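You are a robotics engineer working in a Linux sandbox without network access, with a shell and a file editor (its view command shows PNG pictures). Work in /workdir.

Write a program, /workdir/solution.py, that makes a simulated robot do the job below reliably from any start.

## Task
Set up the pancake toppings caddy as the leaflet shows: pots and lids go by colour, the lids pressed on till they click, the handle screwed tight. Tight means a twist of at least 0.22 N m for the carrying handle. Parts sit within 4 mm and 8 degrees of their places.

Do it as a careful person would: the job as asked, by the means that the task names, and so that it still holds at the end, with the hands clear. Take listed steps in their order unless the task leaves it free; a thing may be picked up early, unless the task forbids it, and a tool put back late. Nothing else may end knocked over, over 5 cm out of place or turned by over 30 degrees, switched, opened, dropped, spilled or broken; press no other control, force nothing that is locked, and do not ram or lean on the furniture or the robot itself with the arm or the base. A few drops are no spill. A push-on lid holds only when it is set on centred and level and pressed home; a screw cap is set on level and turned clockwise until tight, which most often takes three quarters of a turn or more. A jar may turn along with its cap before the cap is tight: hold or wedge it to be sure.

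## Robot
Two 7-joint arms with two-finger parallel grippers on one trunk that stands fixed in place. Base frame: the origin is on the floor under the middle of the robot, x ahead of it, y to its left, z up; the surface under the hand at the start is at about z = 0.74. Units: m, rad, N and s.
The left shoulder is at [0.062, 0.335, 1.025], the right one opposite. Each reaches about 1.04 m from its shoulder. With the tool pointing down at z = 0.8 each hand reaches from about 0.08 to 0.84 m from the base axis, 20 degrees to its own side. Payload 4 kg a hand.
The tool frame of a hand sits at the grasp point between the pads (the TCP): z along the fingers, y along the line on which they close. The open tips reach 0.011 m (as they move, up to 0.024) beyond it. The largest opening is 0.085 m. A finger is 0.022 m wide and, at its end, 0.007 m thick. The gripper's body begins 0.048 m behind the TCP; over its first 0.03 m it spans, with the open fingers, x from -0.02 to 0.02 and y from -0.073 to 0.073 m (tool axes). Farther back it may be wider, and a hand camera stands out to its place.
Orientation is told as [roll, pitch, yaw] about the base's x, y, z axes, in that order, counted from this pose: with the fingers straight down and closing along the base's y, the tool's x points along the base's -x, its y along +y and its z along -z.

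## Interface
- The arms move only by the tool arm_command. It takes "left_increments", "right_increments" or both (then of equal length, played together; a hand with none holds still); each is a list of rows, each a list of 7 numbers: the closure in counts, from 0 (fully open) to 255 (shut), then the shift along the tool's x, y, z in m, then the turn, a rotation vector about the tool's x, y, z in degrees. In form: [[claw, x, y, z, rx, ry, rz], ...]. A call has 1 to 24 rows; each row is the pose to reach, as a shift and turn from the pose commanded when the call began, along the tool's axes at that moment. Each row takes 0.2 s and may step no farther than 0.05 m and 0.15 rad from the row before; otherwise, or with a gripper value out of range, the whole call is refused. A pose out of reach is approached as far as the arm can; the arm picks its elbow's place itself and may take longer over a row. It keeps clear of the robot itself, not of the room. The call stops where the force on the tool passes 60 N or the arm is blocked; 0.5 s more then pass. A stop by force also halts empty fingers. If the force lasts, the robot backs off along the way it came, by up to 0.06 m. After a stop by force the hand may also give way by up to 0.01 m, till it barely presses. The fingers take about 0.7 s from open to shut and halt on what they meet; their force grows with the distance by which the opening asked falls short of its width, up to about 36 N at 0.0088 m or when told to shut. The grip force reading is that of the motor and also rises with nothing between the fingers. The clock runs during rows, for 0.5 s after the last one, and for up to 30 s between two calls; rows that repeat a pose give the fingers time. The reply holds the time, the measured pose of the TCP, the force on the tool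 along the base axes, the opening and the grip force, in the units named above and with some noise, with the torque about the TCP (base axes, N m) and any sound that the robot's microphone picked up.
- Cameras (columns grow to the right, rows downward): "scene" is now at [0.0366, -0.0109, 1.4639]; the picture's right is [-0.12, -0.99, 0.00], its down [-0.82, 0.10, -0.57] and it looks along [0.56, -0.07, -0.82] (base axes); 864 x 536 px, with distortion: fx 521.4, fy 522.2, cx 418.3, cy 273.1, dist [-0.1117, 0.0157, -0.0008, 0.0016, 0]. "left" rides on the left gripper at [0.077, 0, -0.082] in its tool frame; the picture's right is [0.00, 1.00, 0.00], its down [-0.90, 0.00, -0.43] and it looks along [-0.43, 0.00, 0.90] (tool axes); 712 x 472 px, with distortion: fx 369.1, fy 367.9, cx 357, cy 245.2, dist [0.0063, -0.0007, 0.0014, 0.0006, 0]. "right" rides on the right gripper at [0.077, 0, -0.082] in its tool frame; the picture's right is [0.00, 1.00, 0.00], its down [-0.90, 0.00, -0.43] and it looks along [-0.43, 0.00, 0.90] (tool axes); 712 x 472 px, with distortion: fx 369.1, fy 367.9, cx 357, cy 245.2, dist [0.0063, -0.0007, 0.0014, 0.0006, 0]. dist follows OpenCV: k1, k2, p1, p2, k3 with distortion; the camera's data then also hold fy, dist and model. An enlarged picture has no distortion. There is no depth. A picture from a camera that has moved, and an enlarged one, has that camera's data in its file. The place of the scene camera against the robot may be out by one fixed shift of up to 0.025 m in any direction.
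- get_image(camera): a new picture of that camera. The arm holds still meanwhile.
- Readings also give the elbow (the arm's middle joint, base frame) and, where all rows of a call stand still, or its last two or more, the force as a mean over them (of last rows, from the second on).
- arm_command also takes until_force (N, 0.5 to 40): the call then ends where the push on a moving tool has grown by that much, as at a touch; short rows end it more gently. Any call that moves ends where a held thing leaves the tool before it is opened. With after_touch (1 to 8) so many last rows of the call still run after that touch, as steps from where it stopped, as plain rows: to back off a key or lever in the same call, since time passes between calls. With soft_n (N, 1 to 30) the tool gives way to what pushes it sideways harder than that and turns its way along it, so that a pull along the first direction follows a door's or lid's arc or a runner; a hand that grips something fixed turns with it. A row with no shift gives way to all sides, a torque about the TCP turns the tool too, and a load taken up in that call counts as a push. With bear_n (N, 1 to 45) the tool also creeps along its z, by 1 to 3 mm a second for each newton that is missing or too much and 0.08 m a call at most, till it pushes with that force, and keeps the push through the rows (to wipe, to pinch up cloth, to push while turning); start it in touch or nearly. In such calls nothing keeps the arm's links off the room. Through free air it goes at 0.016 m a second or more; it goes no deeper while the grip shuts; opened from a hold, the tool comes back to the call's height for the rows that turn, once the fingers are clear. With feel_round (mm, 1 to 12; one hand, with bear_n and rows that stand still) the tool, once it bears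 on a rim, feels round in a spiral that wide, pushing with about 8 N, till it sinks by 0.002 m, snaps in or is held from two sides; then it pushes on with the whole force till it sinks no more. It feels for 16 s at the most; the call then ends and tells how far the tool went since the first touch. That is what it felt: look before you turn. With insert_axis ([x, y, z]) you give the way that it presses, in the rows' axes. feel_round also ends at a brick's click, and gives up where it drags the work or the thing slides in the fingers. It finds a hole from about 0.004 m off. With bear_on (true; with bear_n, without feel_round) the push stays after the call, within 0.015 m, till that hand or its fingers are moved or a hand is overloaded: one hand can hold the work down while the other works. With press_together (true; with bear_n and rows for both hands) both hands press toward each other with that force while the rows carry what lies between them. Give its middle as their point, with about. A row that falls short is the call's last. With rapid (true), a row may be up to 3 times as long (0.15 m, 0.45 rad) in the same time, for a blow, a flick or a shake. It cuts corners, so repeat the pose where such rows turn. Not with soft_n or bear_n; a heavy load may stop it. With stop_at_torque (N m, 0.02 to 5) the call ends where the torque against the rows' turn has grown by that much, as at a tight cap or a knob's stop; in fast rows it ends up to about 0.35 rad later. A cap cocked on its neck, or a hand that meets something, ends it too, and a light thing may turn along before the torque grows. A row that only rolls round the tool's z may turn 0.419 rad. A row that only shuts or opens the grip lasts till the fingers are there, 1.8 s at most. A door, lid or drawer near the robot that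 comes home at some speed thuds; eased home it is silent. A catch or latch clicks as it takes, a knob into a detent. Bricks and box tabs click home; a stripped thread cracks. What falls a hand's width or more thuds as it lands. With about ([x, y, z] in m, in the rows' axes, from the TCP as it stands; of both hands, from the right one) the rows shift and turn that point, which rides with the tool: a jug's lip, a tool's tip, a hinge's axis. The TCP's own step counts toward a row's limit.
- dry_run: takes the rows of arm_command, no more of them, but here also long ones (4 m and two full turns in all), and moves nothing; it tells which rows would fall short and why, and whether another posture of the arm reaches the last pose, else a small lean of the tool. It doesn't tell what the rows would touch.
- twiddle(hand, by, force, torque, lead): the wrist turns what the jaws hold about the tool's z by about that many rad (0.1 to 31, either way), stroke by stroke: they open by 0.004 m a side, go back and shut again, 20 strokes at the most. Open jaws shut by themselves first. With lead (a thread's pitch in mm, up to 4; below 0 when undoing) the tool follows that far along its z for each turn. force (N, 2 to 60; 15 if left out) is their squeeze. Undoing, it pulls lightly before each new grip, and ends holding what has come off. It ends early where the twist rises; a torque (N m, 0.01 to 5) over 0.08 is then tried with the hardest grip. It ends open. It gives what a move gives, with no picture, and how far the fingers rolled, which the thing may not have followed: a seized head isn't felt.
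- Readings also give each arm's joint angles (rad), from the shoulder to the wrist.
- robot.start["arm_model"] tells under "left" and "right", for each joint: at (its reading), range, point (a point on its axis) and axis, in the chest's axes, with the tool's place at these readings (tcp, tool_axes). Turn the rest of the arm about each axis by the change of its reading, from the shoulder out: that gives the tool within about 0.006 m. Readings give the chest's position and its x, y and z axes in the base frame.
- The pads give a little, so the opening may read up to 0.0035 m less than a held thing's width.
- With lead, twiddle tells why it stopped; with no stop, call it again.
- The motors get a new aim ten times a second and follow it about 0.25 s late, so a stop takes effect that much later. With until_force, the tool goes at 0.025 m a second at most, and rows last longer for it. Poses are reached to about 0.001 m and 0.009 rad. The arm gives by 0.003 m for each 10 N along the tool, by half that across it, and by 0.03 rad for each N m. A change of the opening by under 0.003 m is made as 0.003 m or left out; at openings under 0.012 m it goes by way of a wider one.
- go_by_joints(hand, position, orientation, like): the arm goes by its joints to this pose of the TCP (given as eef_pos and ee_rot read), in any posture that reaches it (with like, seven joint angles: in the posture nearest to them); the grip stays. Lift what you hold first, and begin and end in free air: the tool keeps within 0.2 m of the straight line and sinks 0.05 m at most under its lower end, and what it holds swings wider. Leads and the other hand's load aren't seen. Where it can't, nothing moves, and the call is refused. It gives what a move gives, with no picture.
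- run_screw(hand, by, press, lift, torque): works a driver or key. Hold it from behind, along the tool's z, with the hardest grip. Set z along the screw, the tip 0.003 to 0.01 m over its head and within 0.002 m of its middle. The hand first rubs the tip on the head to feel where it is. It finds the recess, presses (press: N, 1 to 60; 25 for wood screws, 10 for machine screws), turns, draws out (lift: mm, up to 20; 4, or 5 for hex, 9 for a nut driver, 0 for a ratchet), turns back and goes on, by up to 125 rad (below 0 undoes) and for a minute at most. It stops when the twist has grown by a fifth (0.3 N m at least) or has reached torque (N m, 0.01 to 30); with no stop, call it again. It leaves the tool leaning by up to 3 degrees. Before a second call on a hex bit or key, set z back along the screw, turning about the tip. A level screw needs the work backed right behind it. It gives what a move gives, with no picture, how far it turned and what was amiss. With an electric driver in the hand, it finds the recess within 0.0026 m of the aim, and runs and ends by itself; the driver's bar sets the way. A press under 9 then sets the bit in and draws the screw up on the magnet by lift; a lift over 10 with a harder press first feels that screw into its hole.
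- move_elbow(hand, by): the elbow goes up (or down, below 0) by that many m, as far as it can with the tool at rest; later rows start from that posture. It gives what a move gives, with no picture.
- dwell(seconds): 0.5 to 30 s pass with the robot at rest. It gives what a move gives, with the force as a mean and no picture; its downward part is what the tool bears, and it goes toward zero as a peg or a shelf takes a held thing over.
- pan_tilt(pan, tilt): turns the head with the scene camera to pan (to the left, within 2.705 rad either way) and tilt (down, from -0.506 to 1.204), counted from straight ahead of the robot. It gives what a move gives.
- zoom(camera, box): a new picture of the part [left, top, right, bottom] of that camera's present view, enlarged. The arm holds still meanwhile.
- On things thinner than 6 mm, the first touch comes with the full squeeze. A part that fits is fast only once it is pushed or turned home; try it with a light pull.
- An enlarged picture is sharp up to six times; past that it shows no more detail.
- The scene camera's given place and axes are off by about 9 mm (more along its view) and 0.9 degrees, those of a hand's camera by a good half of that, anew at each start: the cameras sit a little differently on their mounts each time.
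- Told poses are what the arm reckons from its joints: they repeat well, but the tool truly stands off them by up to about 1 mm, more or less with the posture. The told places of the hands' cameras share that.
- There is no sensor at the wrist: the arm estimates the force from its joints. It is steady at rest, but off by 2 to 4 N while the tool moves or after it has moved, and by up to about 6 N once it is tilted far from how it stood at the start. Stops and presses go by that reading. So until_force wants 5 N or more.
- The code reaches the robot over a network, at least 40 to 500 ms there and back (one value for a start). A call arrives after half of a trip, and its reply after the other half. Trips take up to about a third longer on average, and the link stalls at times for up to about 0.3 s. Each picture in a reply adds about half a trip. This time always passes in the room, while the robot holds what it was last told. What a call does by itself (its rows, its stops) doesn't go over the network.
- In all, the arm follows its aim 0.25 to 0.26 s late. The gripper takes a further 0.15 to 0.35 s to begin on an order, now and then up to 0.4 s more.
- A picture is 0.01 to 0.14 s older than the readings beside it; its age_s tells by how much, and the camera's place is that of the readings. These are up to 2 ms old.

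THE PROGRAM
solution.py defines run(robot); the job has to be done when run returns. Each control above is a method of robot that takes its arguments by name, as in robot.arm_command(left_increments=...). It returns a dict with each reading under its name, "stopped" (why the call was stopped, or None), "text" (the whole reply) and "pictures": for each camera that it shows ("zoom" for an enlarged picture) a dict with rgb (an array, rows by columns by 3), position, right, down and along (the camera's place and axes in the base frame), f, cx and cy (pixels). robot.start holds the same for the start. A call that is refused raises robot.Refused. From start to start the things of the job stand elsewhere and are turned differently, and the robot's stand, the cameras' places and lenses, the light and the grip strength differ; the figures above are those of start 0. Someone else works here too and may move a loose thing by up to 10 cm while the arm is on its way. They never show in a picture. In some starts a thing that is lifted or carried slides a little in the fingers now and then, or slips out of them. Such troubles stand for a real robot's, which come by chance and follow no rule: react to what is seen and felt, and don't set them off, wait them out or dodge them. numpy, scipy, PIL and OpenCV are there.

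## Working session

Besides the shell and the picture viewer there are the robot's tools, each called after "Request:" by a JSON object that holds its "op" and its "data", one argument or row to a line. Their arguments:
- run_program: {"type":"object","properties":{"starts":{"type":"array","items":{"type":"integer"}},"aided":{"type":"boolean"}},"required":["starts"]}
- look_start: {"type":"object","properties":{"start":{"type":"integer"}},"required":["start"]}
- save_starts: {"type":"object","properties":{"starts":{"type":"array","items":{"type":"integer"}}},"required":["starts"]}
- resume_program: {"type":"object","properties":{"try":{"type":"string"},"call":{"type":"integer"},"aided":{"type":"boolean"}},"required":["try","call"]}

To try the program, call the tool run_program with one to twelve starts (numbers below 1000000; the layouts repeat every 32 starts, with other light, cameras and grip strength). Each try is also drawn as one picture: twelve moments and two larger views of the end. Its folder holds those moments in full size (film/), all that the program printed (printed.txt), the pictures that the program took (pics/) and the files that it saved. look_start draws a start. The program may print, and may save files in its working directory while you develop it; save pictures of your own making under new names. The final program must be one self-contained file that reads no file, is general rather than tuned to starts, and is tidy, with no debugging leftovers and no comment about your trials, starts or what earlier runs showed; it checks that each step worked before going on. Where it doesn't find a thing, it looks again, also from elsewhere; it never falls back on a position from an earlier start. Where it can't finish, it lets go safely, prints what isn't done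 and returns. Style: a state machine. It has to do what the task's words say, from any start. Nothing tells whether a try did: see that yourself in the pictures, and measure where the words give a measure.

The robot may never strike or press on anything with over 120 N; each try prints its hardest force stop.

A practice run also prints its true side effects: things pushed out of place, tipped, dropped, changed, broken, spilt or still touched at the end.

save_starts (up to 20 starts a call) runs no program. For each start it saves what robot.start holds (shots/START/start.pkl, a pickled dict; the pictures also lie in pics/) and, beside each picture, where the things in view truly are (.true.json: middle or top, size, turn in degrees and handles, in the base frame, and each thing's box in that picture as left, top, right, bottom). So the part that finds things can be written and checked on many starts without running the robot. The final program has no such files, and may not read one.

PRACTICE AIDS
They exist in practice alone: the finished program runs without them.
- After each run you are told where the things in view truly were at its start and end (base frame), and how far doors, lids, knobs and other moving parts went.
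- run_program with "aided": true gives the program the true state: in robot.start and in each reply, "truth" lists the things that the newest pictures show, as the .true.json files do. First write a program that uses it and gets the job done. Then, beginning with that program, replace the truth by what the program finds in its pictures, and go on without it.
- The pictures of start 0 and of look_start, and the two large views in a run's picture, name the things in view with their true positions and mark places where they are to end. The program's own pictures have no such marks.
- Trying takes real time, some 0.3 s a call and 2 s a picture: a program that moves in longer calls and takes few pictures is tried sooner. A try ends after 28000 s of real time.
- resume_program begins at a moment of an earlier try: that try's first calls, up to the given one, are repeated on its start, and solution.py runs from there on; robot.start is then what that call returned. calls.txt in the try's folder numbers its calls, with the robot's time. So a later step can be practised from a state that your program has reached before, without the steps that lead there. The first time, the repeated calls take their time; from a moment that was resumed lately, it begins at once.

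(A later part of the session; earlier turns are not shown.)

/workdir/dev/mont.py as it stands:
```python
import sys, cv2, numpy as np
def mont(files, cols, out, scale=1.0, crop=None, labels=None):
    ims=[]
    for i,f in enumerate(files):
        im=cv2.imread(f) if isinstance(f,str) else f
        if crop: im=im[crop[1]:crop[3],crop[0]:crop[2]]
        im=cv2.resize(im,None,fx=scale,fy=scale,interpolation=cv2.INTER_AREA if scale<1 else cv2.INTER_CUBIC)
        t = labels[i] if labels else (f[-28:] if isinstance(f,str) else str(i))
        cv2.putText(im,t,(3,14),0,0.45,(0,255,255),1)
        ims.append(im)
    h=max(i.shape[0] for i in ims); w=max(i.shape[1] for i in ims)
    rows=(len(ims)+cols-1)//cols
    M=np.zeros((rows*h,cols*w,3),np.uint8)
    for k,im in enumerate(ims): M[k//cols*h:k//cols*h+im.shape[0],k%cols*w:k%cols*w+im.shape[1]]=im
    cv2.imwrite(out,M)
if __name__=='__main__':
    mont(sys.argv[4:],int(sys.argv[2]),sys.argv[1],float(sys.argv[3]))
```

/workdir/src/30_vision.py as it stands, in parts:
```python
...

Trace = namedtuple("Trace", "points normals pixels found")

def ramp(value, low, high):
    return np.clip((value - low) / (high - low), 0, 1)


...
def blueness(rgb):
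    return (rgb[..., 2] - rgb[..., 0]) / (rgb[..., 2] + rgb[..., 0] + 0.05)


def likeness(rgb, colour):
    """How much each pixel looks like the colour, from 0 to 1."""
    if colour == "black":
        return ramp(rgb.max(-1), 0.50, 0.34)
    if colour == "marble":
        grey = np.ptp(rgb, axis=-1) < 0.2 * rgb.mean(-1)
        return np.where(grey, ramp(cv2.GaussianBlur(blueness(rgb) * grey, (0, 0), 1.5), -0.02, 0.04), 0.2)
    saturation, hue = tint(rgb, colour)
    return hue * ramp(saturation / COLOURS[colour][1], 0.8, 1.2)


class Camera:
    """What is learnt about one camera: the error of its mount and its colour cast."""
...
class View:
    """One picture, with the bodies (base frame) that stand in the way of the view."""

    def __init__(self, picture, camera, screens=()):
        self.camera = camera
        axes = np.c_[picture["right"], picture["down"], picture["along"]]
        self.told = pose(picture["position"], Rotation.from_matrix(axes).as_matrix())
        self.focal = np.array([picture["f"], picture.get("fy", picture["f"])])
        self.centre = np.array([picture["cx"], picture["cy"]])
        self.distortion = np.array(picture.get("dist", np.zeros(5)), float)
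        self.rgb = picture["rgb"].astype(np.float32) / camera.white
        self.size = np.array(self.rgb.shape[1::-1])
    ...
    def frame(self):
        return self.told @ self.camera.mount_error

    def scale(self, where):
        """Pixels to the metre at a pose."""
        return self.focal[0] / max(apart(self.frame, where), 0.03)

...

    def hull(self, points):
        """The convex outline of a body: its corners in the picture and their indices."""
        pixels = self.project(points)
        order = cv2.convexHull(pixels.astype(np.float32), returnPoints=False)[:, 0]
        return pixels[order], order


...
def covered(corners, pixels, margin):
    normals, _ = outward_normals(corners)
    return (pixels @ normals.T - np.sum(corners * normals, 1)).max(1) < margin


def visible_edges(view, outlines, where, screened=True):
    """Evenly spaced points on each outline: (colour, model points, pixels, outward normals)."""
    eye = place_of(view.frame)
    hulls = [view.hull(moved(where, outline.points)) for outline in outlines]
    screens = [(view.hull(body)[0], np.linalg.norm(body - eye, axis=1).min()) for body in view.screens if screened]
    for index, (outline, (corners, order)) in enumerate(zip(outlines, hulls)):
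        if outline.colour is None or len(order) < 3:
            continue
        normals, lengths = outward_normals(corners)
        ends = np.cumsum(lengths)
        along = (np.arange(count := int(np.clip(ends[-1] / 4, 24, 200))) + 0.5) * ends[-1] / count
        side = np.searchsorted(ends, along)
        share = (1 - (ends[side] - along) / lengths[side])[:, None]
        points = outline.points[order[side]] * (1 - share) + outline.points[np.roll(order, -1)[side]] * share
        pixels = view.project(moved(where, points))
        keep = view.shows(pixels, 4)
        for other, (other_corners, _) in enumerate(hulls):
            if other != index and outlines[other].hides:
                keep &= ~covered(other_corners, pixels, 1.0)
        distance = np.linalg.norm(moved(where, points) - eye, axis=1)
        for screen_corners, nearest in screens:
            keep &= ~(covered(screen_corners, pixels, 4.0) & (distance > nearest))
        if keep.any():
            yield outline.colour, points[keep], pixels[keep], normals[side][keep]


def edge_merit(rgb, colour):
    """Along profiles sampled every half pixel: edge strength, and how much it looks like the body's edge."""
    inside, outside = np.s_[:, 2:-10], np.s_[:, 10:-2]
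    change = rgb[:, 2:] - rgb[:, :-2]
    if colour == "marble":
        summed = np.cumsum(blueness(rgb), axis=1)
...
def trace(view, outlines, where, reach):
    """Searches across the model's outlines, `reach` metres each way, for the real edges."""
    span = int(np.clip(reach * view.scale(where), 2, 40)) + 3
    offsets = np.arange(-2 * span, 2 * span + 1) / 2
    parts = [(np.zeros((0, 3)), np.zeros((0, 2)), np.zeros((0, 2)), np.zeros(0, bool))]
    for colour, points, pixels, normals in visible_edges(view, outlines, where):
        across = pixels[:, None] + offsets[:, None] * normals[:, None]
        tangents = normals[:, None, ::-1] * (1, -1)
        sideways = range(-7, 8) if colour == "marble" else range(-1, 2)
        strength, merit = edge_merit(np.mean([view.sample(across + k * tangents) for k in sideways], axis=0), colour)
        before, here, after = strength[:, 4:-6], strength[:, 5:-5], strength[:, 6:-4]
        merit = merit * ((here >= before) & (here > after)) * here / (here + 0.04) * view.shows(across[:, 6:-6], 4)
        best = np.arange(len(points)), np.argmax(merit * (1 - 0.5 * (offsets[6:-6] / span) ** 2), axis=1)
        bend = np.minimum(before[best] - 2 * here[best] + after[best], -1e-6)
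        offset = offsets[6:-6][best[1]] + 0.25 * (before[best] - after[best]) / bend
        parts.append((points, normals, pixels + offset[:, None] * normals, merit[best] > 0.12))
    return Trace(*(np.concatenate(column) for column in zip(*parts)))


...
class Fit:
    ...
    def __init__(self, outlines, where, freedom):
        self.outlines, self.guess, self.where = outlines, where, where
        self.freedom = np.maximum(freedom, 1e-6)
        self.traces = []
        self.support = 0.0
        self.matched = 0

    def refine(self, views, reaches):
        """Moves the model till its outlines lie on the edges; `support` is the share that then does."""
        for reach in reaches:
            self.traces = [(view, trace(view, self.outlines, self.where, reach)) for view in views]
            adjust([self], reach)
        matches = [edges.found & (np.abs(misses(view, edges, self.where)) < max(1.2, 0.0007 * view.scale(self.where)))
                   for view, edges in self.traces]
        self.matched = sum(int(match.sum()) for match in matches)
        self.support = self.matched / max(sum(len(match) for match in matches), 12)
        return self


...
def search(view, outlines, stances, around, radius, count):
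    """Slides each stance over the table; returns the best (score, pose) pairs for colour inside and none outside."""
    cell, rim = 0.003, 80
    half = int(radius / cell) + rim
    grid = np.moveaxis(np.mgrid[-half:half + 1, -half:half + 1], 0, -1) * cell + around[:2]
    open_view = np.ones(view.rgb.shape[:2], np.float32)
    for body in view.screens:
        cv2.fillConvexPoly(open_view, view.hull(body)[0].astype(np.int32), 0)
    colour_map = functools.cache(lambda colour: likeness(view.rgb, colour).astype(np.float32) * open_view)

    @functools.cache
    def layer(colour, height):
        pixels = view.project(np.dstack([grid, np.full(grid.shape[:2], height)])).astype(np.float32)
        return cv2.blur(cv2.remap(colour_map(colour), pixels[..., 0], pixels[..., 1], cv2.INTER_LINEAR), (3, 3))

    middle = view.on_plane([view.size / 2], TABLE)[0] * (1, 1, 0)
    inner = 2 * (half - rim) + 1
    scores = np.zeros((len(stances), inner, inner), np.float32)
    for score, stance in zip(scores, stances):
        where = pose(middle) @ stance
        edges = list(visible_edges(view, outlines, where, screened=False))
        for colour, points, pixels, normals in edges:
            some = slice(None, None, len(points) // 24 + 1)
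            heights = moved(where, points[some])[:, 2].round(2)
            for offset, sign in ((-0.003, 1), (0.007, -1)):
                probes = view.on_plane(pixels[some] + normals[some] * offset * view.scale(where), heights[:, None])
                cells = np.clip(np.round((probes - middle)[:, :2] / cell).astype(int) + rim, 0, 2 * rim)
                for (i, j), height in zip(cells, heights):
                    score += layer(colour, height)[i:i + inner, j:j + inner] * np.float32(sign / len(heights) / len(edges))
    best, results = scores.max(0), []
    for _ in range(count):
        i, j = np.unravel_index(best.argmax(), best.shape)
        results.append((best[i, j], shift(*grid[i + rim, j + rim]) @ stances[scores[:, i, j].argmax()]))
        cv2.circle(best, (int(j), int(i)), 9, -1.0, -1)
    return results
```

View /tmp/m1.png

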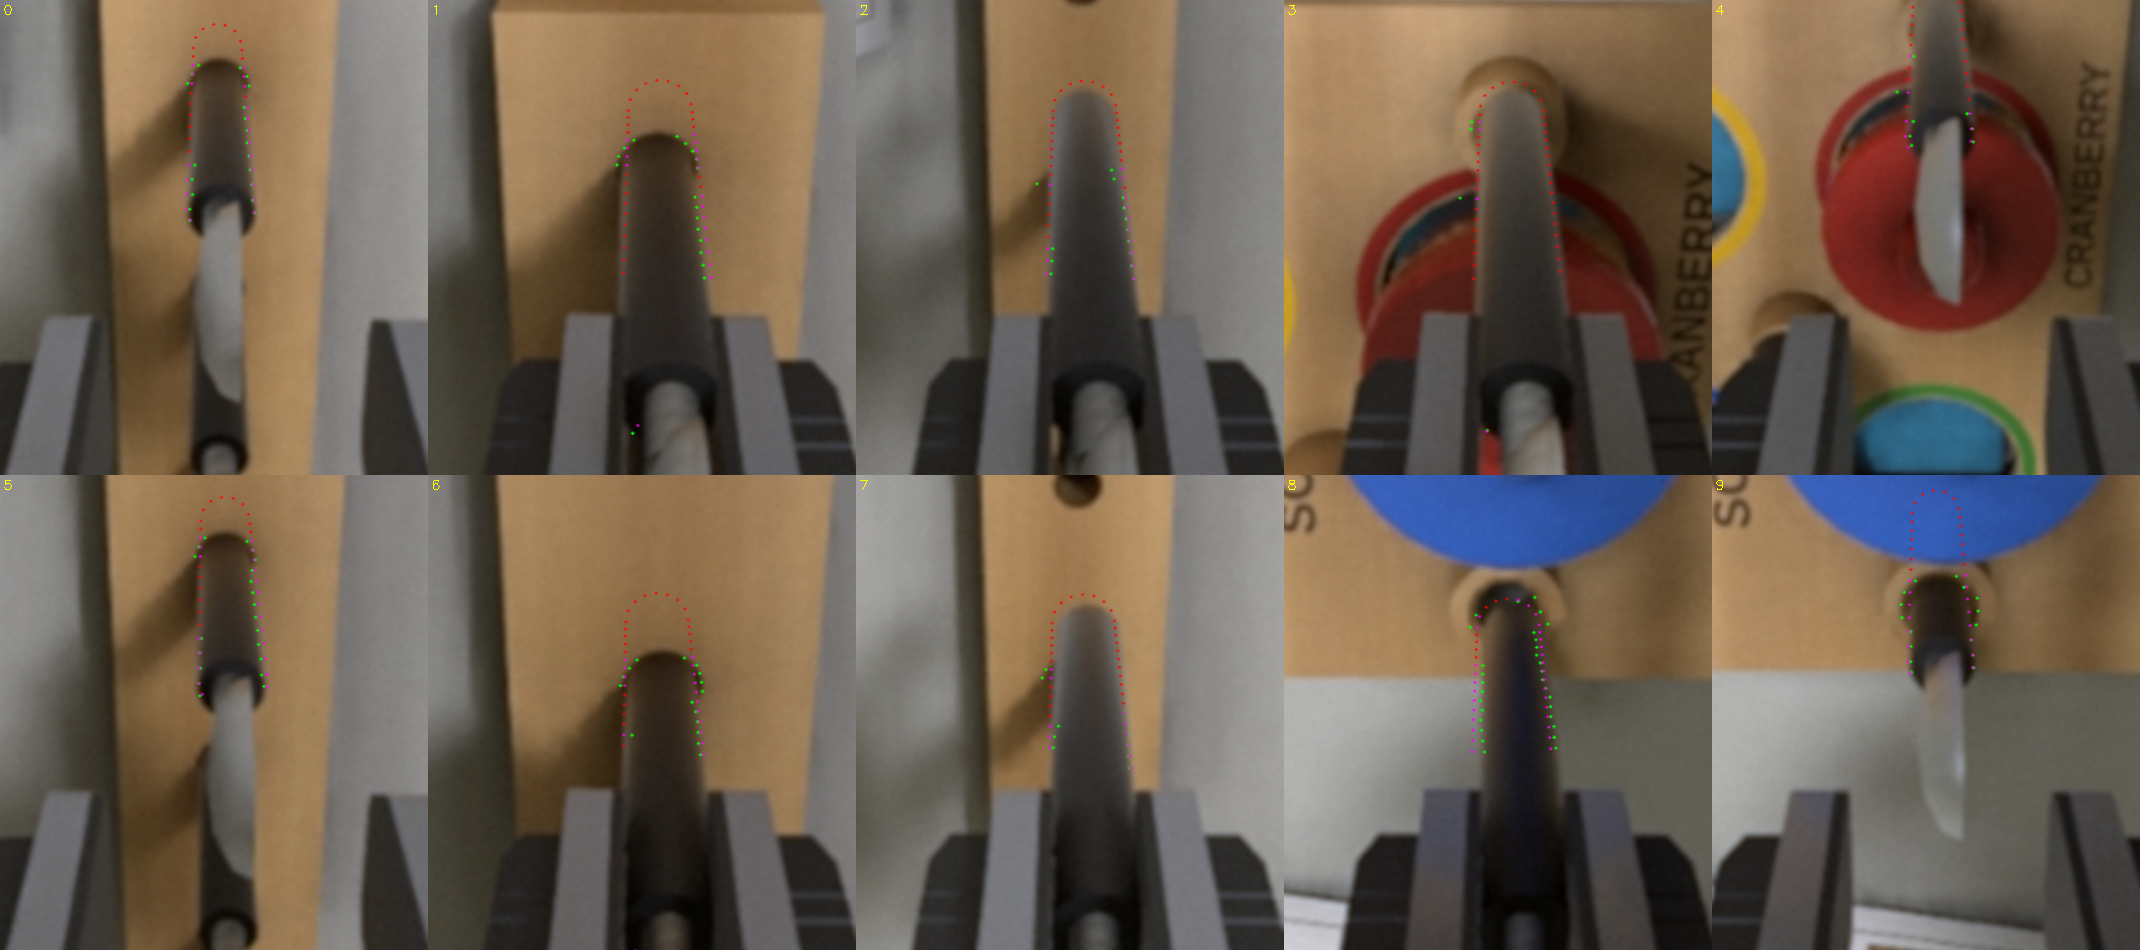

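```bash
cd /workdir
cat > src/00_head.py <<'EOF'
"""Sets up the pancake toppings caddy in the leaflet's order.

Two ice packs go into the cooler, the deck goes on top and the handle is screwed onto the post;
then come the pots and their lids, by colour, and last the four spoons. `Job` is the state machine.
"""

import enum
import functools
import itertools
from collections import namedtuple

import cv2
import numpy as np
from scipy.spatial import ConvexHull
from scipy.spatial.transform import Rotation

EOF
cat > src/10_geometry.py <<'EOF'
# --------------------------------------------------------------------------------------
# Geometry: a pose is a 4 x 4 matrix in metres; bodies are convex.
# --------------------------------------------------------------------------------------

TABLE = 0.74
FINGERS_DOWN = np.diag([-1.0, 1.0, -1.0])


def pose(position=(0, 0, 0), rotation=None):
    result = np.eye(4)
    result[:3, 3] = position
    if rotation is not None:
        result[:3, :3] = rotation
    return result


def shift(x=0.0, y=0.0, z=0.0):
    return pose((x, y, z))


def turn(axis, angle):
    i, j = {"x": (1, 2), "y": (2, 0), "z": (0, 1)}[axis]
    result = np.eye(4)
    result[[i, j, j, i], [i, j, i, j]] = np.cos(angle), np.cos(angle), np.sin(angle), -np.sin(angle)
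    return result


def level(position, yaw=0.0):
    return pose(position) @ turn("z", yaw)


def from_step(step):
    return pose(step[:3], Rotation.from_rotvec(step[3:]).as_matrix())


def to_step(transform):
    return np.r_[transform[:3, 3], Rotation.from_matrix(transform[:3, :3]).as_rotvec()]


def inverse(transform):
    back = transform[:3, :3].T
    return pose(-back @ transform[:3, 3], back)


def moved(transform, points):
    return np.asarray(points, float) @ transform[:3, :3].T + transform[:3, 3]


def place_of(transform):
    return transform[:3, 3]


def tilt_of(transform):
    return np.arccos(np.clip(transform[2, 2], -1, 1))


def bearing(vector):
    return np.arctan2(vector[1], vector[0])


def wrapped(angle):
    return (angle + np.pi) % (2 * np.pi) - np.pi


def length(vector):
    return float(np.linalg.norm(vector))


def apart(first, second):
    return length(place_of(first) - place_of(second))


def turns(degrees):
    """Turns about z, so many degrees apart."""
    return [turn("z", angle) for angle in np.radians(np.arange(0, 360, degrees))]


def disc(radius, z, x=0.0, y=0.0):
    angles = np.linspace(0, 2 * np.pi, 48, endpoint=False)
    return np.c_[x + radius * np.cos(angles), y + radius * np.sin(angles), np.full(len(angles), z)]


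def lathe(profile, x=0.0, y=0.0):
    """A body of revolution from (radius, height) pairs."""
    return np.vstack([disc(radius, z, x, y) for radius, z in profile])


def block(low, high):
    return np.array(list(itertools.product(*zip(low, high))), float)


def rounded_block(half_x, half_y, height, radius):
    directions = np.array([(np.cos(a) * np.cos(b), np.sin(a) * np.cos(b), np.sin(b))
                           for a in np.radians(np.arange(7.5, 360, 15))
                           for b in np.radians(np.arange(-82.5, 90, 15))])
    core = np.array([half_x, half_y, height / 2]) - radius
    return np.sign(directions) * core + radius * directions + (0, 0, height / 2)


class Solid:
    """A convex body, for clearance and for lines of sight."""

    def __init__(self, points, planes=None):
        if planes is None:
            hull = ConvexHull(points)
            points, planes = points[hull.vertices], np.unique(hull.equations.round(4), axis=0)
        self.points, self.planes = points, planes
        self.low, self.high = points.min(0), points.max(0)

    def at(self, where):
        return Solid(moved(where, self.points), self.planes @ inverse(where))

    def distance(self, points, horizon):
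        """How near the points come, if that is less than the horizon."""
        reach = max(horizon, 0)
        near = points[np.all((points > self.low - reach) & (points < self.high + reach), axis=1)]
        return (near @ self.planes[:, :3].T + self.planes[:, 3]).max(1).min(initial=horizon)

    def hides(self, eye, points, margin=0.002):
        """Which points lie behind the body, grown by the margin, as seen from the eye."""
        rays = points - eye
        spans = np.linalg.norm(rays, axis=1)
        beside = np.linalg.norm(np.cross(rays, (self.low + self.high) / 2 - eye), axis=1) / spans
        hidden = beside < length(self.high - self.low) / 2 + margin
        slopes = rays[hidden] @ self.planes[:, :3].T + 1e-12
        crossings = (margin - self.planes @ np.r_[eye, 1]) / slopes
        enter, leave = np.where(slopes < 0, crossings, 0).max(1), np.where(slopes > 0, crossings, 9).min(1)
        hidden[hidden] = enter < np.minimum(leave, 1 - 3 * margin / spans[hidden])
        return hidden

    def skin(self, spacing):
        """Points spread over the surface."""
        clouds = [self.points]
        for a, b, c in self.points[ConvexHull(self.points).simplices]:
            count = int(max(length(a - b), length(b - c), length(c - a)) / spacing * 1.5) + 1
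            i, j = np.tril_indices(count + 1)
            clouds.append(a + np.outer(count - i, b - a) / count + np.outer(j, c - a) / count)
        cloud = np.vstack(clouds)
        return cloud[np.unique(np.round(cloud / spacing), axis=0, return_index=True)[1]]


def clearance(points, solids, horizon):
    """How near the points come to the solids or the table, up to the horizon."""
    low, high = points.min(0) - horizon, points.max(0) + horizon
    least = min(horizon, 3 * (points[:, 2].min() - TABLE))
    for solid in solids:
        if (solid.high > low).all() and (solid.low < high).all():
            least = solid.distance(points, least)
    return least


EOF
cat > src/20_models.py <<'EOF'
# --------------------------------------------------------------------------------------
# Models. Each has its origin in the middle of its foot, with z up.
# --------------------------------------------------------------------------------------

# A convex body whose outline shows in `colour`; it `hides` the outlines that fall within it.
Outline = namedtuple("Outline", "points colour hides", defaults=(True,))


class Model:
    """`alike` lists the turns that leave the thing as it is; `bodies` are its solids, if not its outlines."""

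    def __init__(self, outlines, alike=(np.eye(4),), bodies=None):
        self.outlines, self.alike = outlines, alike
        self.colour = outlines[0].colour
        self.round = len(alike) > 2
        self.solids = [Solid(body) for body in bodies or [outline.points for outline in outlines]]
        self.points = np.vstack([solid.points for solid in self.solids])
        self.middle = (self.points.min(0) + self.points.max(0)) / 2
        self.radius = np.linalg.norm(self.points - self.middle, axis=1).max()

    @functools.cached_property
    def skin(self):
        return np.vstack([solid.skin(0.008) for solid in self.solids])

    def at(self, where):
        return [solid.at(where) for solid in self.solids]


CORNERS = {"red": (1, -1), "green": (-1, -1), "yellow": (1, 1), "blue": (-1, 1)}
HOLES = {colour: (0.050 * x, 0.039 * y) for colour, (x, y) in CORNERS.items()}
SOCKETS = {colour: (0.095 * x, 0.039 * y) for colour, (x, y) in CORNERS.items()}
RACK_HOLES = [shift(x, 0, 0.008) for x in (0.075, 0.025, -0.025, -0.075)]

COOLER = Model(
    [Outline(rounded_block(0.115, 0.086, 0.052, 0.005), "marble")], turns(180),
    [block((x, -0.086, 0), (x + 0.010, 0.086, 0.052)) for x in (-0.115, 0.105)]
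    + [block((-0.115, y, 0), (0.115, y + 0.010, 0.052)) for y in (-0.086, 0.076)]
    + [block((-0.115, -0.086, 0), (0.115, 0.086, 0.010)),
       lathe([(0.011, 0), (0.011, 0.044)]), lathe([(0.004, 0.044), (0.004, 0.086)])])
ICE_PACK = Model([Outline(rounded_block(0.027, 0.065, 0.017, 0.003), "ice")], turns(180),
                 [block((-0.027, -0.065, 0), (0.027, 0.065, 0.017))])
DECK_PLATE = block((-0.115, -0.086, 0.005), (0.115, 0.086, 0.013))
DECK_STUBS = [lathe([(0.014, 0.013), (0.014, 0.029)])] + [
    lathe([(0.0105, 0.013), (0.0105, 0.025)], x, y) for x, y in SOCKETS.values()]
DECK = Model(
    [Outline(DECK_PLATE, "wood", False)]
    + [Outline(disc(0.0325, 0.013, x, y), colour, False) for colour, (x, y) in HOLES.items()]
    + [Outline(stub, None) for stub in DECK_STUBS],
    bodies=[DECK_PLATE, block((-0.104, -0.075, 0), (0.104, 0.075, 0.005))] + DECK_STUBS)
HANDLE = Model([Outline(lathe(profile), "black") for profile in (
    [(0.008, 0.041), (0.018, 0.047), (0.018, 0.061), (0.0172, 0.0632), (0.015, 0.064)],
    [(0.008, 0.024), (0.008, 0.041)],
    [(0.011, 0), (0.011, 0.016), (0.008, 0.024)])], turns(15))
POTS = {colour: Model([Outline(disc(0.0259, 0.0515), colour, False)], turns(15), [lathe([(0.026, 0), (0.026, 0.052)])])
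        for colour in CORNERS}
LIDS = {colour: Model([Outline(lathe([(0.0287, 0), (0.0287, 0.010)]), colour),
                       Outline(lathe([(0.0095, 0.010), (0.0090, 0.024)]), colour)], turns(15))
        for colour in CORNERS}
SPOON = Model([Outline(lathe([(0.0055, 0), (0.0055, 0.080)]), "black"),
               Outline(lathe([(0.003, 0.080), (0.012, 0.097), (0.012, 0.113), (0.005, 0.123)]) * (1, 0.35, 1), None)])
RACK = Model([Outline(block((-0.097, -0.024, 0), (0.100, 0.024, 0.030)), "wood"),
              Outline(block((0.100, -0.024, 0), (0.150, 0.024, 0.008)), "wood"),
              Outline(lathe([(0.0035, 0.008), (0.0035, 0.020)], 0.128), None)])


def on_leaflet(points):
    """From (rightward, upward) on the leaflet's leaning board to its model's frame."""
    across, upward = np.array(points, float).T[:2]
    return np.c_[upward * np.sin(0.52), -across, upward * np.cos(0.52)]


LEAFLET_BOARD = on_leaflet(block((-0.212, 0), (0.212, 0.305)))
LEAFLET = Model(
    [Outline(on_leaflet(block((0.054, 0.013), (0.146, 0.082))), "wood", False),
     Outline(on_leaflet([(0.032, 0.250), (0.088, 0.233), (0.070, 0.201), (0.010, 0.223)]), "wood", False),
     Outline(on_leaflet([(-0.068, 0.248), (-0.048, 0.243), (-0.067, 0.217), (-0.083, 0.222)]), "ice", False)]
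    + [Outline(on_leaflet(disc(0.013, 0, 0.100 + 0.020 * x, 0.0475 + 0.0155 * y)), colour, False)
       for colour, (x, y) in CORNERS.items()],
    bodies=[np.vstack([LEAFLET_BOARD, LEAFLET_BOARD * (1.3, 1, 0)])])

FULL_OPENING = 0.085
FINGER_HALF_WIDTH = 0.011
HAND_CAMERA = np.array([0.077, 0.0, -0.082])
WRIST = np.array([0.0, 0.0, -0.309])

Hand = namedtuple("Hand", "fingers skin")


def finger_reach(opening):
    """How far the finger tips stand beyond the tool point; they swing on a link."""
    return np.sqrt(0.0575 ** 2 - (opening / 2 - 0.0055) ** 2) - 0.033


@functools.cache
def hand_model(opening_mm):
    """The gripper and the wrist in the tool frame: a model of the fingers, and points over the whole surface."""
    half, tip = opening_mm / 2000, finger_reach(opening_mm / 1000)
    linkage = [(0.0135, half, tip - 0.038), (0.0135, half + 0.014, tip - 0.036), (0.0135, half + 0.032, tip - 0.044),
               (0.0135, 0.064 + 0.2 * half, -0.062 - 0.65 * half), (0.0195, 0.006, -0.085),
               (0.0195, half + 0.002, tip - 0.058)]
    finger = [Outline(block((-FINGER_HALF_WIDTH, half, tip - 0.038), (FINGER_HALF_WIDTH, half + 0.0075, tip)), "black"),
              Outline(block((-0.009, half + 0.0075, tip - 0.038), (0.009, half + 0.0135, tip - 0.006)), None),
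              Outline(np.array([(side * x, y, z) for x, y, z in linkage for side in (-1, 1)]), None)]
    fingers = Model(finger + [outline._replace(points=outline.points * (1, -1, 1)) for outline in finger])
    rest = [block((-0.016, -0.022, -0.095), (0.016, 0.022, -0.047)),
            lathe([(0.038, -0.092), (0.040, -0.160), (0.047, -0.200), (0.047, -0.360)]),
            block((-0.056, -0.022, -0.123), (-0.030, 0.022, -0.078)),
            block((0.060, -0.016, -0.120), (0.098, 0.016, -0.079)),
            block((0.035, -0.047, -0.182), (0.079, 0.047, -0.124))]
    skin = [solid.skin(0.006) for solid in fingers.solids] + [Solid(body).skin(0.012) for body in rest]
    return Hand(fingers, np.vstack(skin))


EOF
python3 - <<'EOF'
p='src/30_vision.py'; s=open(p).read()
s=s.replace('''        grey = np.ptp(rgb, axis=-1) < 0.2 * rgb.mean(-1)
        return np.where(grey, ramp(cv2.GaussianBlur(blueness(rgb) * grey, (0, 0), 1.5), -0.02, 0.04), 0.2)
''','''        grey = np.ptp(cv2.blur(rgb, (3, 3)), axis=-1) < 0.14 * rgb.mean(-1)
        return np.where(grey, ramp(cv2.GaussianBlur(blueness(rgb) * grey, (0, 0), 1.5), -0.02, 0.04), 0.3)
''')
s=s.replace('''    """One picture, with the bodies (base frame) that stand in the way of the view."""

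    def __init__(self, picture, camera, screens=()):''','''    """One picture, with the solids that stand in the way of the view."""

    def __init__(self, picture, camera, screens=()):''')
s=s.replace('''    def scale(self, where):''','''    def behind(self, solids):
        """The same picture with more solids in the way."""
        view = copy.copy(self)
        view.screens = self.screens + solids
        return view

    def scale(self, where):''')
s=s.replace('''def visible_edges(view, outlines, where, screened=True):''','''def visible_edges(view, outlines, where, screens):''')
s=s.replace('''    eye = place_of(view.frame)
    hulls = [view.hull(moved(where, outline.points)) for outline in outlines]
    screens = [(view.hull(body)[0], np.linalg.norm(body - eye, axis=1).min()) for body in view.screens if screened]
''','''    hulls = [view.hull(moved(where, outline.points)) for outline in outlines]
''')
s=s.replace('''        distance = np.linalg.norm(moved(where, points) - eye, axis=1)
        for screen_corners, nearest in screens:
            keep &= ~(covered(screen_corners, pixels, 4.0) & (distance > nearest))
        if keep.any():
            yield outline.colour, points[keep], pixels[keep], normals[side][keep]
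''','''        if keep.any():
            edges.append((outline.colour, points[keep], pixels[keep], normals[side][keep]))
    if not edges:
        return []
    in_sight = view.sees(moved(where, np.vstack([edge[1] for edge in edges])), screens)
    shares = np.split(in_sight, np.cumsum([len(edge[1]) for edge in edges]))
    return [(colour, *(column[keep] for column in columns))
            for (colour, *columns), keep in zip(edges, shares) if keep.any()]
''').replace('''    for index, (outline, (corners, order)) in enumerate(zip(outlines, hulls)):''','''    edges = []
    for index, (outline, (corners, order)) in enumerate(zip(outlines, hulls)):''')
s=s.replace('''    def hull(self, points):''','''    def sees(self, points, screens):
        eye = place_of(self.frame)
        return ~np.any([np.zeros(len(points), bool)] + [screen.hides(eye, points) for screen in screens], axis=0)

    def hull(self, points):''')
s=s.replace("in visible_edges(view, outlines, where):","in visible_edges(view, outlines, where, view.screens):")
s=s.replace("edges = list(visible_edges(view, outlines, where, screened=False))","edges = visible_edges(view, outlines, where, [])")
s=s.replace('''    for body in view.screens:
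        cv2.fillConvexPoly(open_view, view.hull(body)[0].astype(np.int32), 0)''','''    for screen in view.screens:
        cv2.fillConvexPoly(open_view, view.hull(screen.points)[0].astype(np.int32), 0)''')
s=s.replace("for offset, sign in ((-0.003, 1), (0.007, -1)):","for offset, sign in zip((-0.016, 0.012) if colour == \"marble\" else (-0.003, 0.007), (1, -1)):")
s=s.replace('''    best, results = scores.max(0), []
''','''    places = grid[rim:-rim, rim:-rim]
    best, results = scores.max(0) * np.all((places > WORK_AREA[0]) & (places < WORK_AREA[1]), axis=-1), []
''').replace("shift(*grid[i + rim, j + rim])","shift(*places[i, j])")
s=s.replace('''        self.support = 0.0
        self.matched = 0
''','''        self.matched = self.in_sight = 0

    @property
    def support(self):
        """The share of the outline in sight that lies on real edges."""
        return self.matched / max(self.in_sight, 12)
''').replace('''        self.support = self.matched / max(sum(len(match) for match in matches), 12)
''','''        self.in_sight = sum(len(match) for match in matches)
''').replace('"""Moves the model till its outlines lie on the edges; `support` is the share that then does."""','"""Moves the model onto the edges, searching less far in each round."""')
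s=s.replace('''Trace = namedtuple''','''WORK_AREA = np.array([(0.26, -0.66), (0.98, 0.62)])

Trace = namedtuple''')
open(p,'w').write(s)
p='src/00_head.py'; s=open(p).read(); open(p,'w').write(s.replace("import enum","import copy\nimport enum"))
EOF
cat > src/40_arm.py <<'EOF'
# --------------------------------------------------------------------------------------
# The arms.
# --------------------------------------------------------------------------------------

UPPER_ARM, FOREARM = 0.421, 0.314
STRETCH_RANGE = (0.28, 0.722)
BEND_RANGE = (0.25, 1.95)
TWIST_LIMIT = 2.8
ROWS_PER_CALL = 24
TOUCH_FORCE = 7


class Trouble(Exception):
    """A step did not work out; the message says how."""


def tool_pose(position, yaw, pitch=0.0):
    """Fingers down, then leaned; at yaw 0 the camera is on the robot's side and pitch < 0 points away."""
    return level(position, yaw) @ turn("y", pitch) @ pose(rotation=FINGERS_DOWN)


def aimed(point, yaw, pitch, distance):
    """The tool pose from which the hand's camera sees the point just over the finger tips."""
    tool = tool_pose(point, yaw, pitch)
    return tool @ pose(-HAND_CAMERA - distance * np.array([-0.35, 0, 0.937]))


def lean_of(tool):
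    return np.pi - tilt_of(tool)


def yaw_and_lean(tool):
    """Splits a tool's orientation into a turn about the vertical and a lean (rotation vector) after it."""
    rotation = Rotation.from_matrix(tool[:3, :3] @ FINGERS_DOWN)
    _, _, z, w = rotation.as_quat()
    yaw = 2 * np.arctan2(z, w)
    return yaw, (Rotation.from_euler("z", -yaw) * rotation).as_rotvec()


def between(start, end, step, angle_step):
    """The poses of a straight move in even steps, without its start."""
    change = to_step(inverse(start) @ end)
    count = int(max(length(change[:3]) / step, length(change[3:]) / angle_step) + 0.999) or 1
    return [start @ from_step(change * i / count) for i in range(1, count + 1)]


class Link:
    """Passes calls to the robot and keeps the newest readings."""

    def __init__(self, robot):
        self.robot = robot
        self.readings = dict(robot.start)

    def call(self, control, **arguments):
        try:
            reply = getattr(self.robot, control)(**arguments)
        except self.robot.Refused as refusal:
            raise Trouble(f"{control} was refused: {refusal}") from refusal
        self.readings.update(reply)
        return reply


class Arm:
    def __init__(self, link, name):
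        self.link, self.name = link, name
        self.side = 1 if name == "left" else -1
        self.camera = Camera(link.robot.start["pictures"][name])
        self.shoulder = np.add(link.readings["chest position"], link.robot.start["arm_model"][name]["point"][1])
        self.home = tool_pose((0.34, 0.52 * self.side, 1.08), np.pi / 2 * self.side)
        self.opening = FULL_OPENING
        self.heard = ""

    def reading(self, what):
        return np.array(self.link.readings[f"{self.name}_{what}"])

    @property
    def tool(self):
        turned = Rotation.from_euler("xyz", self.reading("ee_rot")).as_matrix()
        return pose(self.reading("eef_pos"), turned @ FINGERS_DOWN)

    @property
    def gap(self):
        return float(self.reading("finger_gap"))

    @property
    def hand(self):
        return hand_model(round(self.gap * 1000))

    def grips(self, width):
        """Whether the fingers are shut on something of about that width."""
        return abs(self.gap - width) < 0.0045 and self.reading("grip_force") > 8

    def posture(self, tool):
        """With the elbow up: the distance from shoulder to wrist, the wrist's bend and the last joint's twist."""
        reach = moved(tool, WRIST) - self.shoulder
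        stretch = length(reach)
        cosine = (FOREARM ** 2 + stretch ** 2 - UPPER_ARM ** 2) / (2 * FOREARM * stretch)
        slope = np.arcsin(reach[2] / stretch) - np.arccos(np.clip(cosine, -1, 1))
        heading = bearing(reach)
        x, y, z = (np.cos(slope) * np.cos(heading), np.cos(slope) * np.sin(heading), np.sin(slope)) @ tool[:3, :3]
        return stretch, np.arccos(np.clip(z, -1, 1)), self.side * np.arctan2(-y, x)

    def strain(self, tool):
        """How awkward the pose is; infinite if it is out of reach."""
        stretch, bend, twist = self.posture(tool)
        if not (STRETCH_RANGE[0] < stretch < STRETCH_RANGE[1] and BEND_RANGE[0] < bend < BEND_RANGE[1]
                and abs(twist) < TWIST_LIMIT and lean_of(tool) < 1.1):
            return np.inf
        return (3 * lean_of(tool) + 0.05 * abs(twist) + ramp(abs(twist), 2.2, TWIST_LIMIT)
                + 0.7 * ramp(stretch, 0.68, STRETCH_RANGE[1]) + 0.7 * ramp(stretch, 0.38, STRETCH_RANGE[0]))

    def in_reach(self, tool):
        """The pose, shifted level toward or away from the shoulder as far as the arm's length demands."""
        reach = moved(tool, WRIST) - self.shoulder
        stretch = np.clip(length(reach), *STRETCH_RANGE)
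        flat = np.sqrt(max(stretch ** 2 - reach[2] ** 2, 0))
        return shift(*reach[:2] * (flat / length(reach[:2]) - 1)) @ tool

    def command(self, poses, **options):
        """One call, with a row for each pose; returns why it was stopped, or None."""
        claw = float(np.clip(round(255 * (1 - self.opening / FULL_OPENING)), 0, 255))
        back = inverse(self.tool)
        steps = [to_step(back @ target) for target in poses]
        rows = [[claw, *step[:3].tolist(), *np.degrees(step[3:]).tolist()] for step in steps]
        reply = self.link.call("arm_command", **{f"{self.name}_increments": rows}, **options)
        self.heard += str(reply.get("heard") or "")
        return reply["stopped"]

    def follow(self, path, step=0.045, angle_step=0.14, **options):
        """Goes through the poses; returns why it was stopped, or None."""
        path = list(path)
        while path:
            poses, last = [], self.tool
            while path and len(poses) < ROWS_PER_CALL:
                steps = between(last, path[0], step, angle_step)
                if len(poses) + len(steps) <= ROWS_PER_CALL:
                    last = path.pop(0)
                poses += steps[:ROWS_PER_CALL - len(poses)]
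            stopped = self.command(poses, **options)
            if stopped:
                return stopped
            miss = to_step(inverse(self.tool) @ poses[-1])
            if length(miss[:3]) > 0.015 or length(miss[3:]) > 0.1:
                return "the arm fell short"
        return None

    def move(self, path, **options):
        stopped = self.follow(path, **options)
        if stopped:
            raise Trouble(f"{self.name} arm: {stopped}")

    def feel(self, target, force=TOUCH_FORCE):
        """Goes slowly straight to the pose; returns whether a touch stopped it."""
        stopped = self.follow([target], step=0.005, until_force=force)
        if stopped and "as much as was asked" not in stopped:
            raise Trouble(f"{self.name} arm: {stopped}")
        return bool(stopped)

    def settle(self, target, tolerance=0.0003):
        """Trims the pose by the readings."""
        for _ in range(4):
            error = to_step(inverse(self.tool) @ target)
            if length(error[:3]) < tolerance and length(error[3:]) < 15 * tolerance:
                return
            self.move([target], step=0.01, angle_step=0.05)

    def set_opening(self, opening):
        self.opening = opening
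        self.command([self.tool] * 2)

    def unfold(self):
        """Goes home by the joints, so that the arm works elbow up whatever posture it was in."""
        self.link.call("go_by_joints", hand=self.name, position=place_of(self.home).tolist(),
                       orientation=[0, 0, self.side * np.pi / 2], like=[-0.6, 0.1, 0, 1.65, 0, 1.4, 2.15])

    def look(self):
        picture = self.link.call("get_image", camera=self.name)["pictures"][self.name]
        return View(picture, self.camera, self.hand.fingers.at(self.tool))


EOF
cat > dev/t13.py <<'EOF'
exec(open('/workdir/dev/lib.py').read())
class R: pass
err=[]
for s in range(16):
    r=R(); r.start=pickle.load(open(f'shots/{s}/start.pkl','rb')); L=Link(r)
    for h in('left','right'):
        a=Arm(L,h); q=a.reading('joint angles'); print(s,h[0],np.round(a.posture(a.tool),2),q[5:].round(2),end=' | ')
    print()
    if s>3: break
print(a.posture(a.home), len(hand_model(40).skin))
EOF
python3 dev/t13.py; grep -n "heard" -r runs/011_start6/calls.txt | head -2; python3 - <<'EOF'
import pickle
print(list(pickle.load(open('/workdir/shots/0/start.pkl','rb')).keys()))
EOF
```

```text
0 l [0.56 1.29 2.53] [1.3  2.38] | 0 r [ 0.51  1.24 -2.9 ] [ 1.29 -2.58] | 
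1 l [0.56 1.38 2.6 ] [1.4  2.42] | 1 r [0.54 1.39 3.02] [1.55 2.46] | 
2 l [0.58 1.3  2.74] [1.32 2.53] | 2 r [0.51 1.19 2.97] [1.36 2.39] | 
3 l [0.6  1.53 2.55] [1.54 2.48] | 3 r [0.54 1.35 2.95] [1.42 2.58] | 
4 l [0.69 1.68 2.51] [1.68 2.48] | 4 r [ 0.5   1.4  -3.06] [1.65 2.47] | 
(0.49516629529886225, np.float64(1.3913098481637634), np.float64(2.180619059323493)) 2222
['stopped', 'text', 'clock', 'left_eef_pos', 'left_ee_rot', 'left_ft_force', 'left_wrist_torque', 'left_finger_gap', 'left_grip_force', 'left_joint angles', 'left_elbow', 'right_eef_pos', 'right_ee_rot', 'right_ft_force', 'right_wrist_torque', 'right_finger_gap', 'right_grip_force', 'right_joint angles', 'right_elbow', 'chest position', 'chest axes', 'head pan, tilt', 'pictures', 'arm_model']
```

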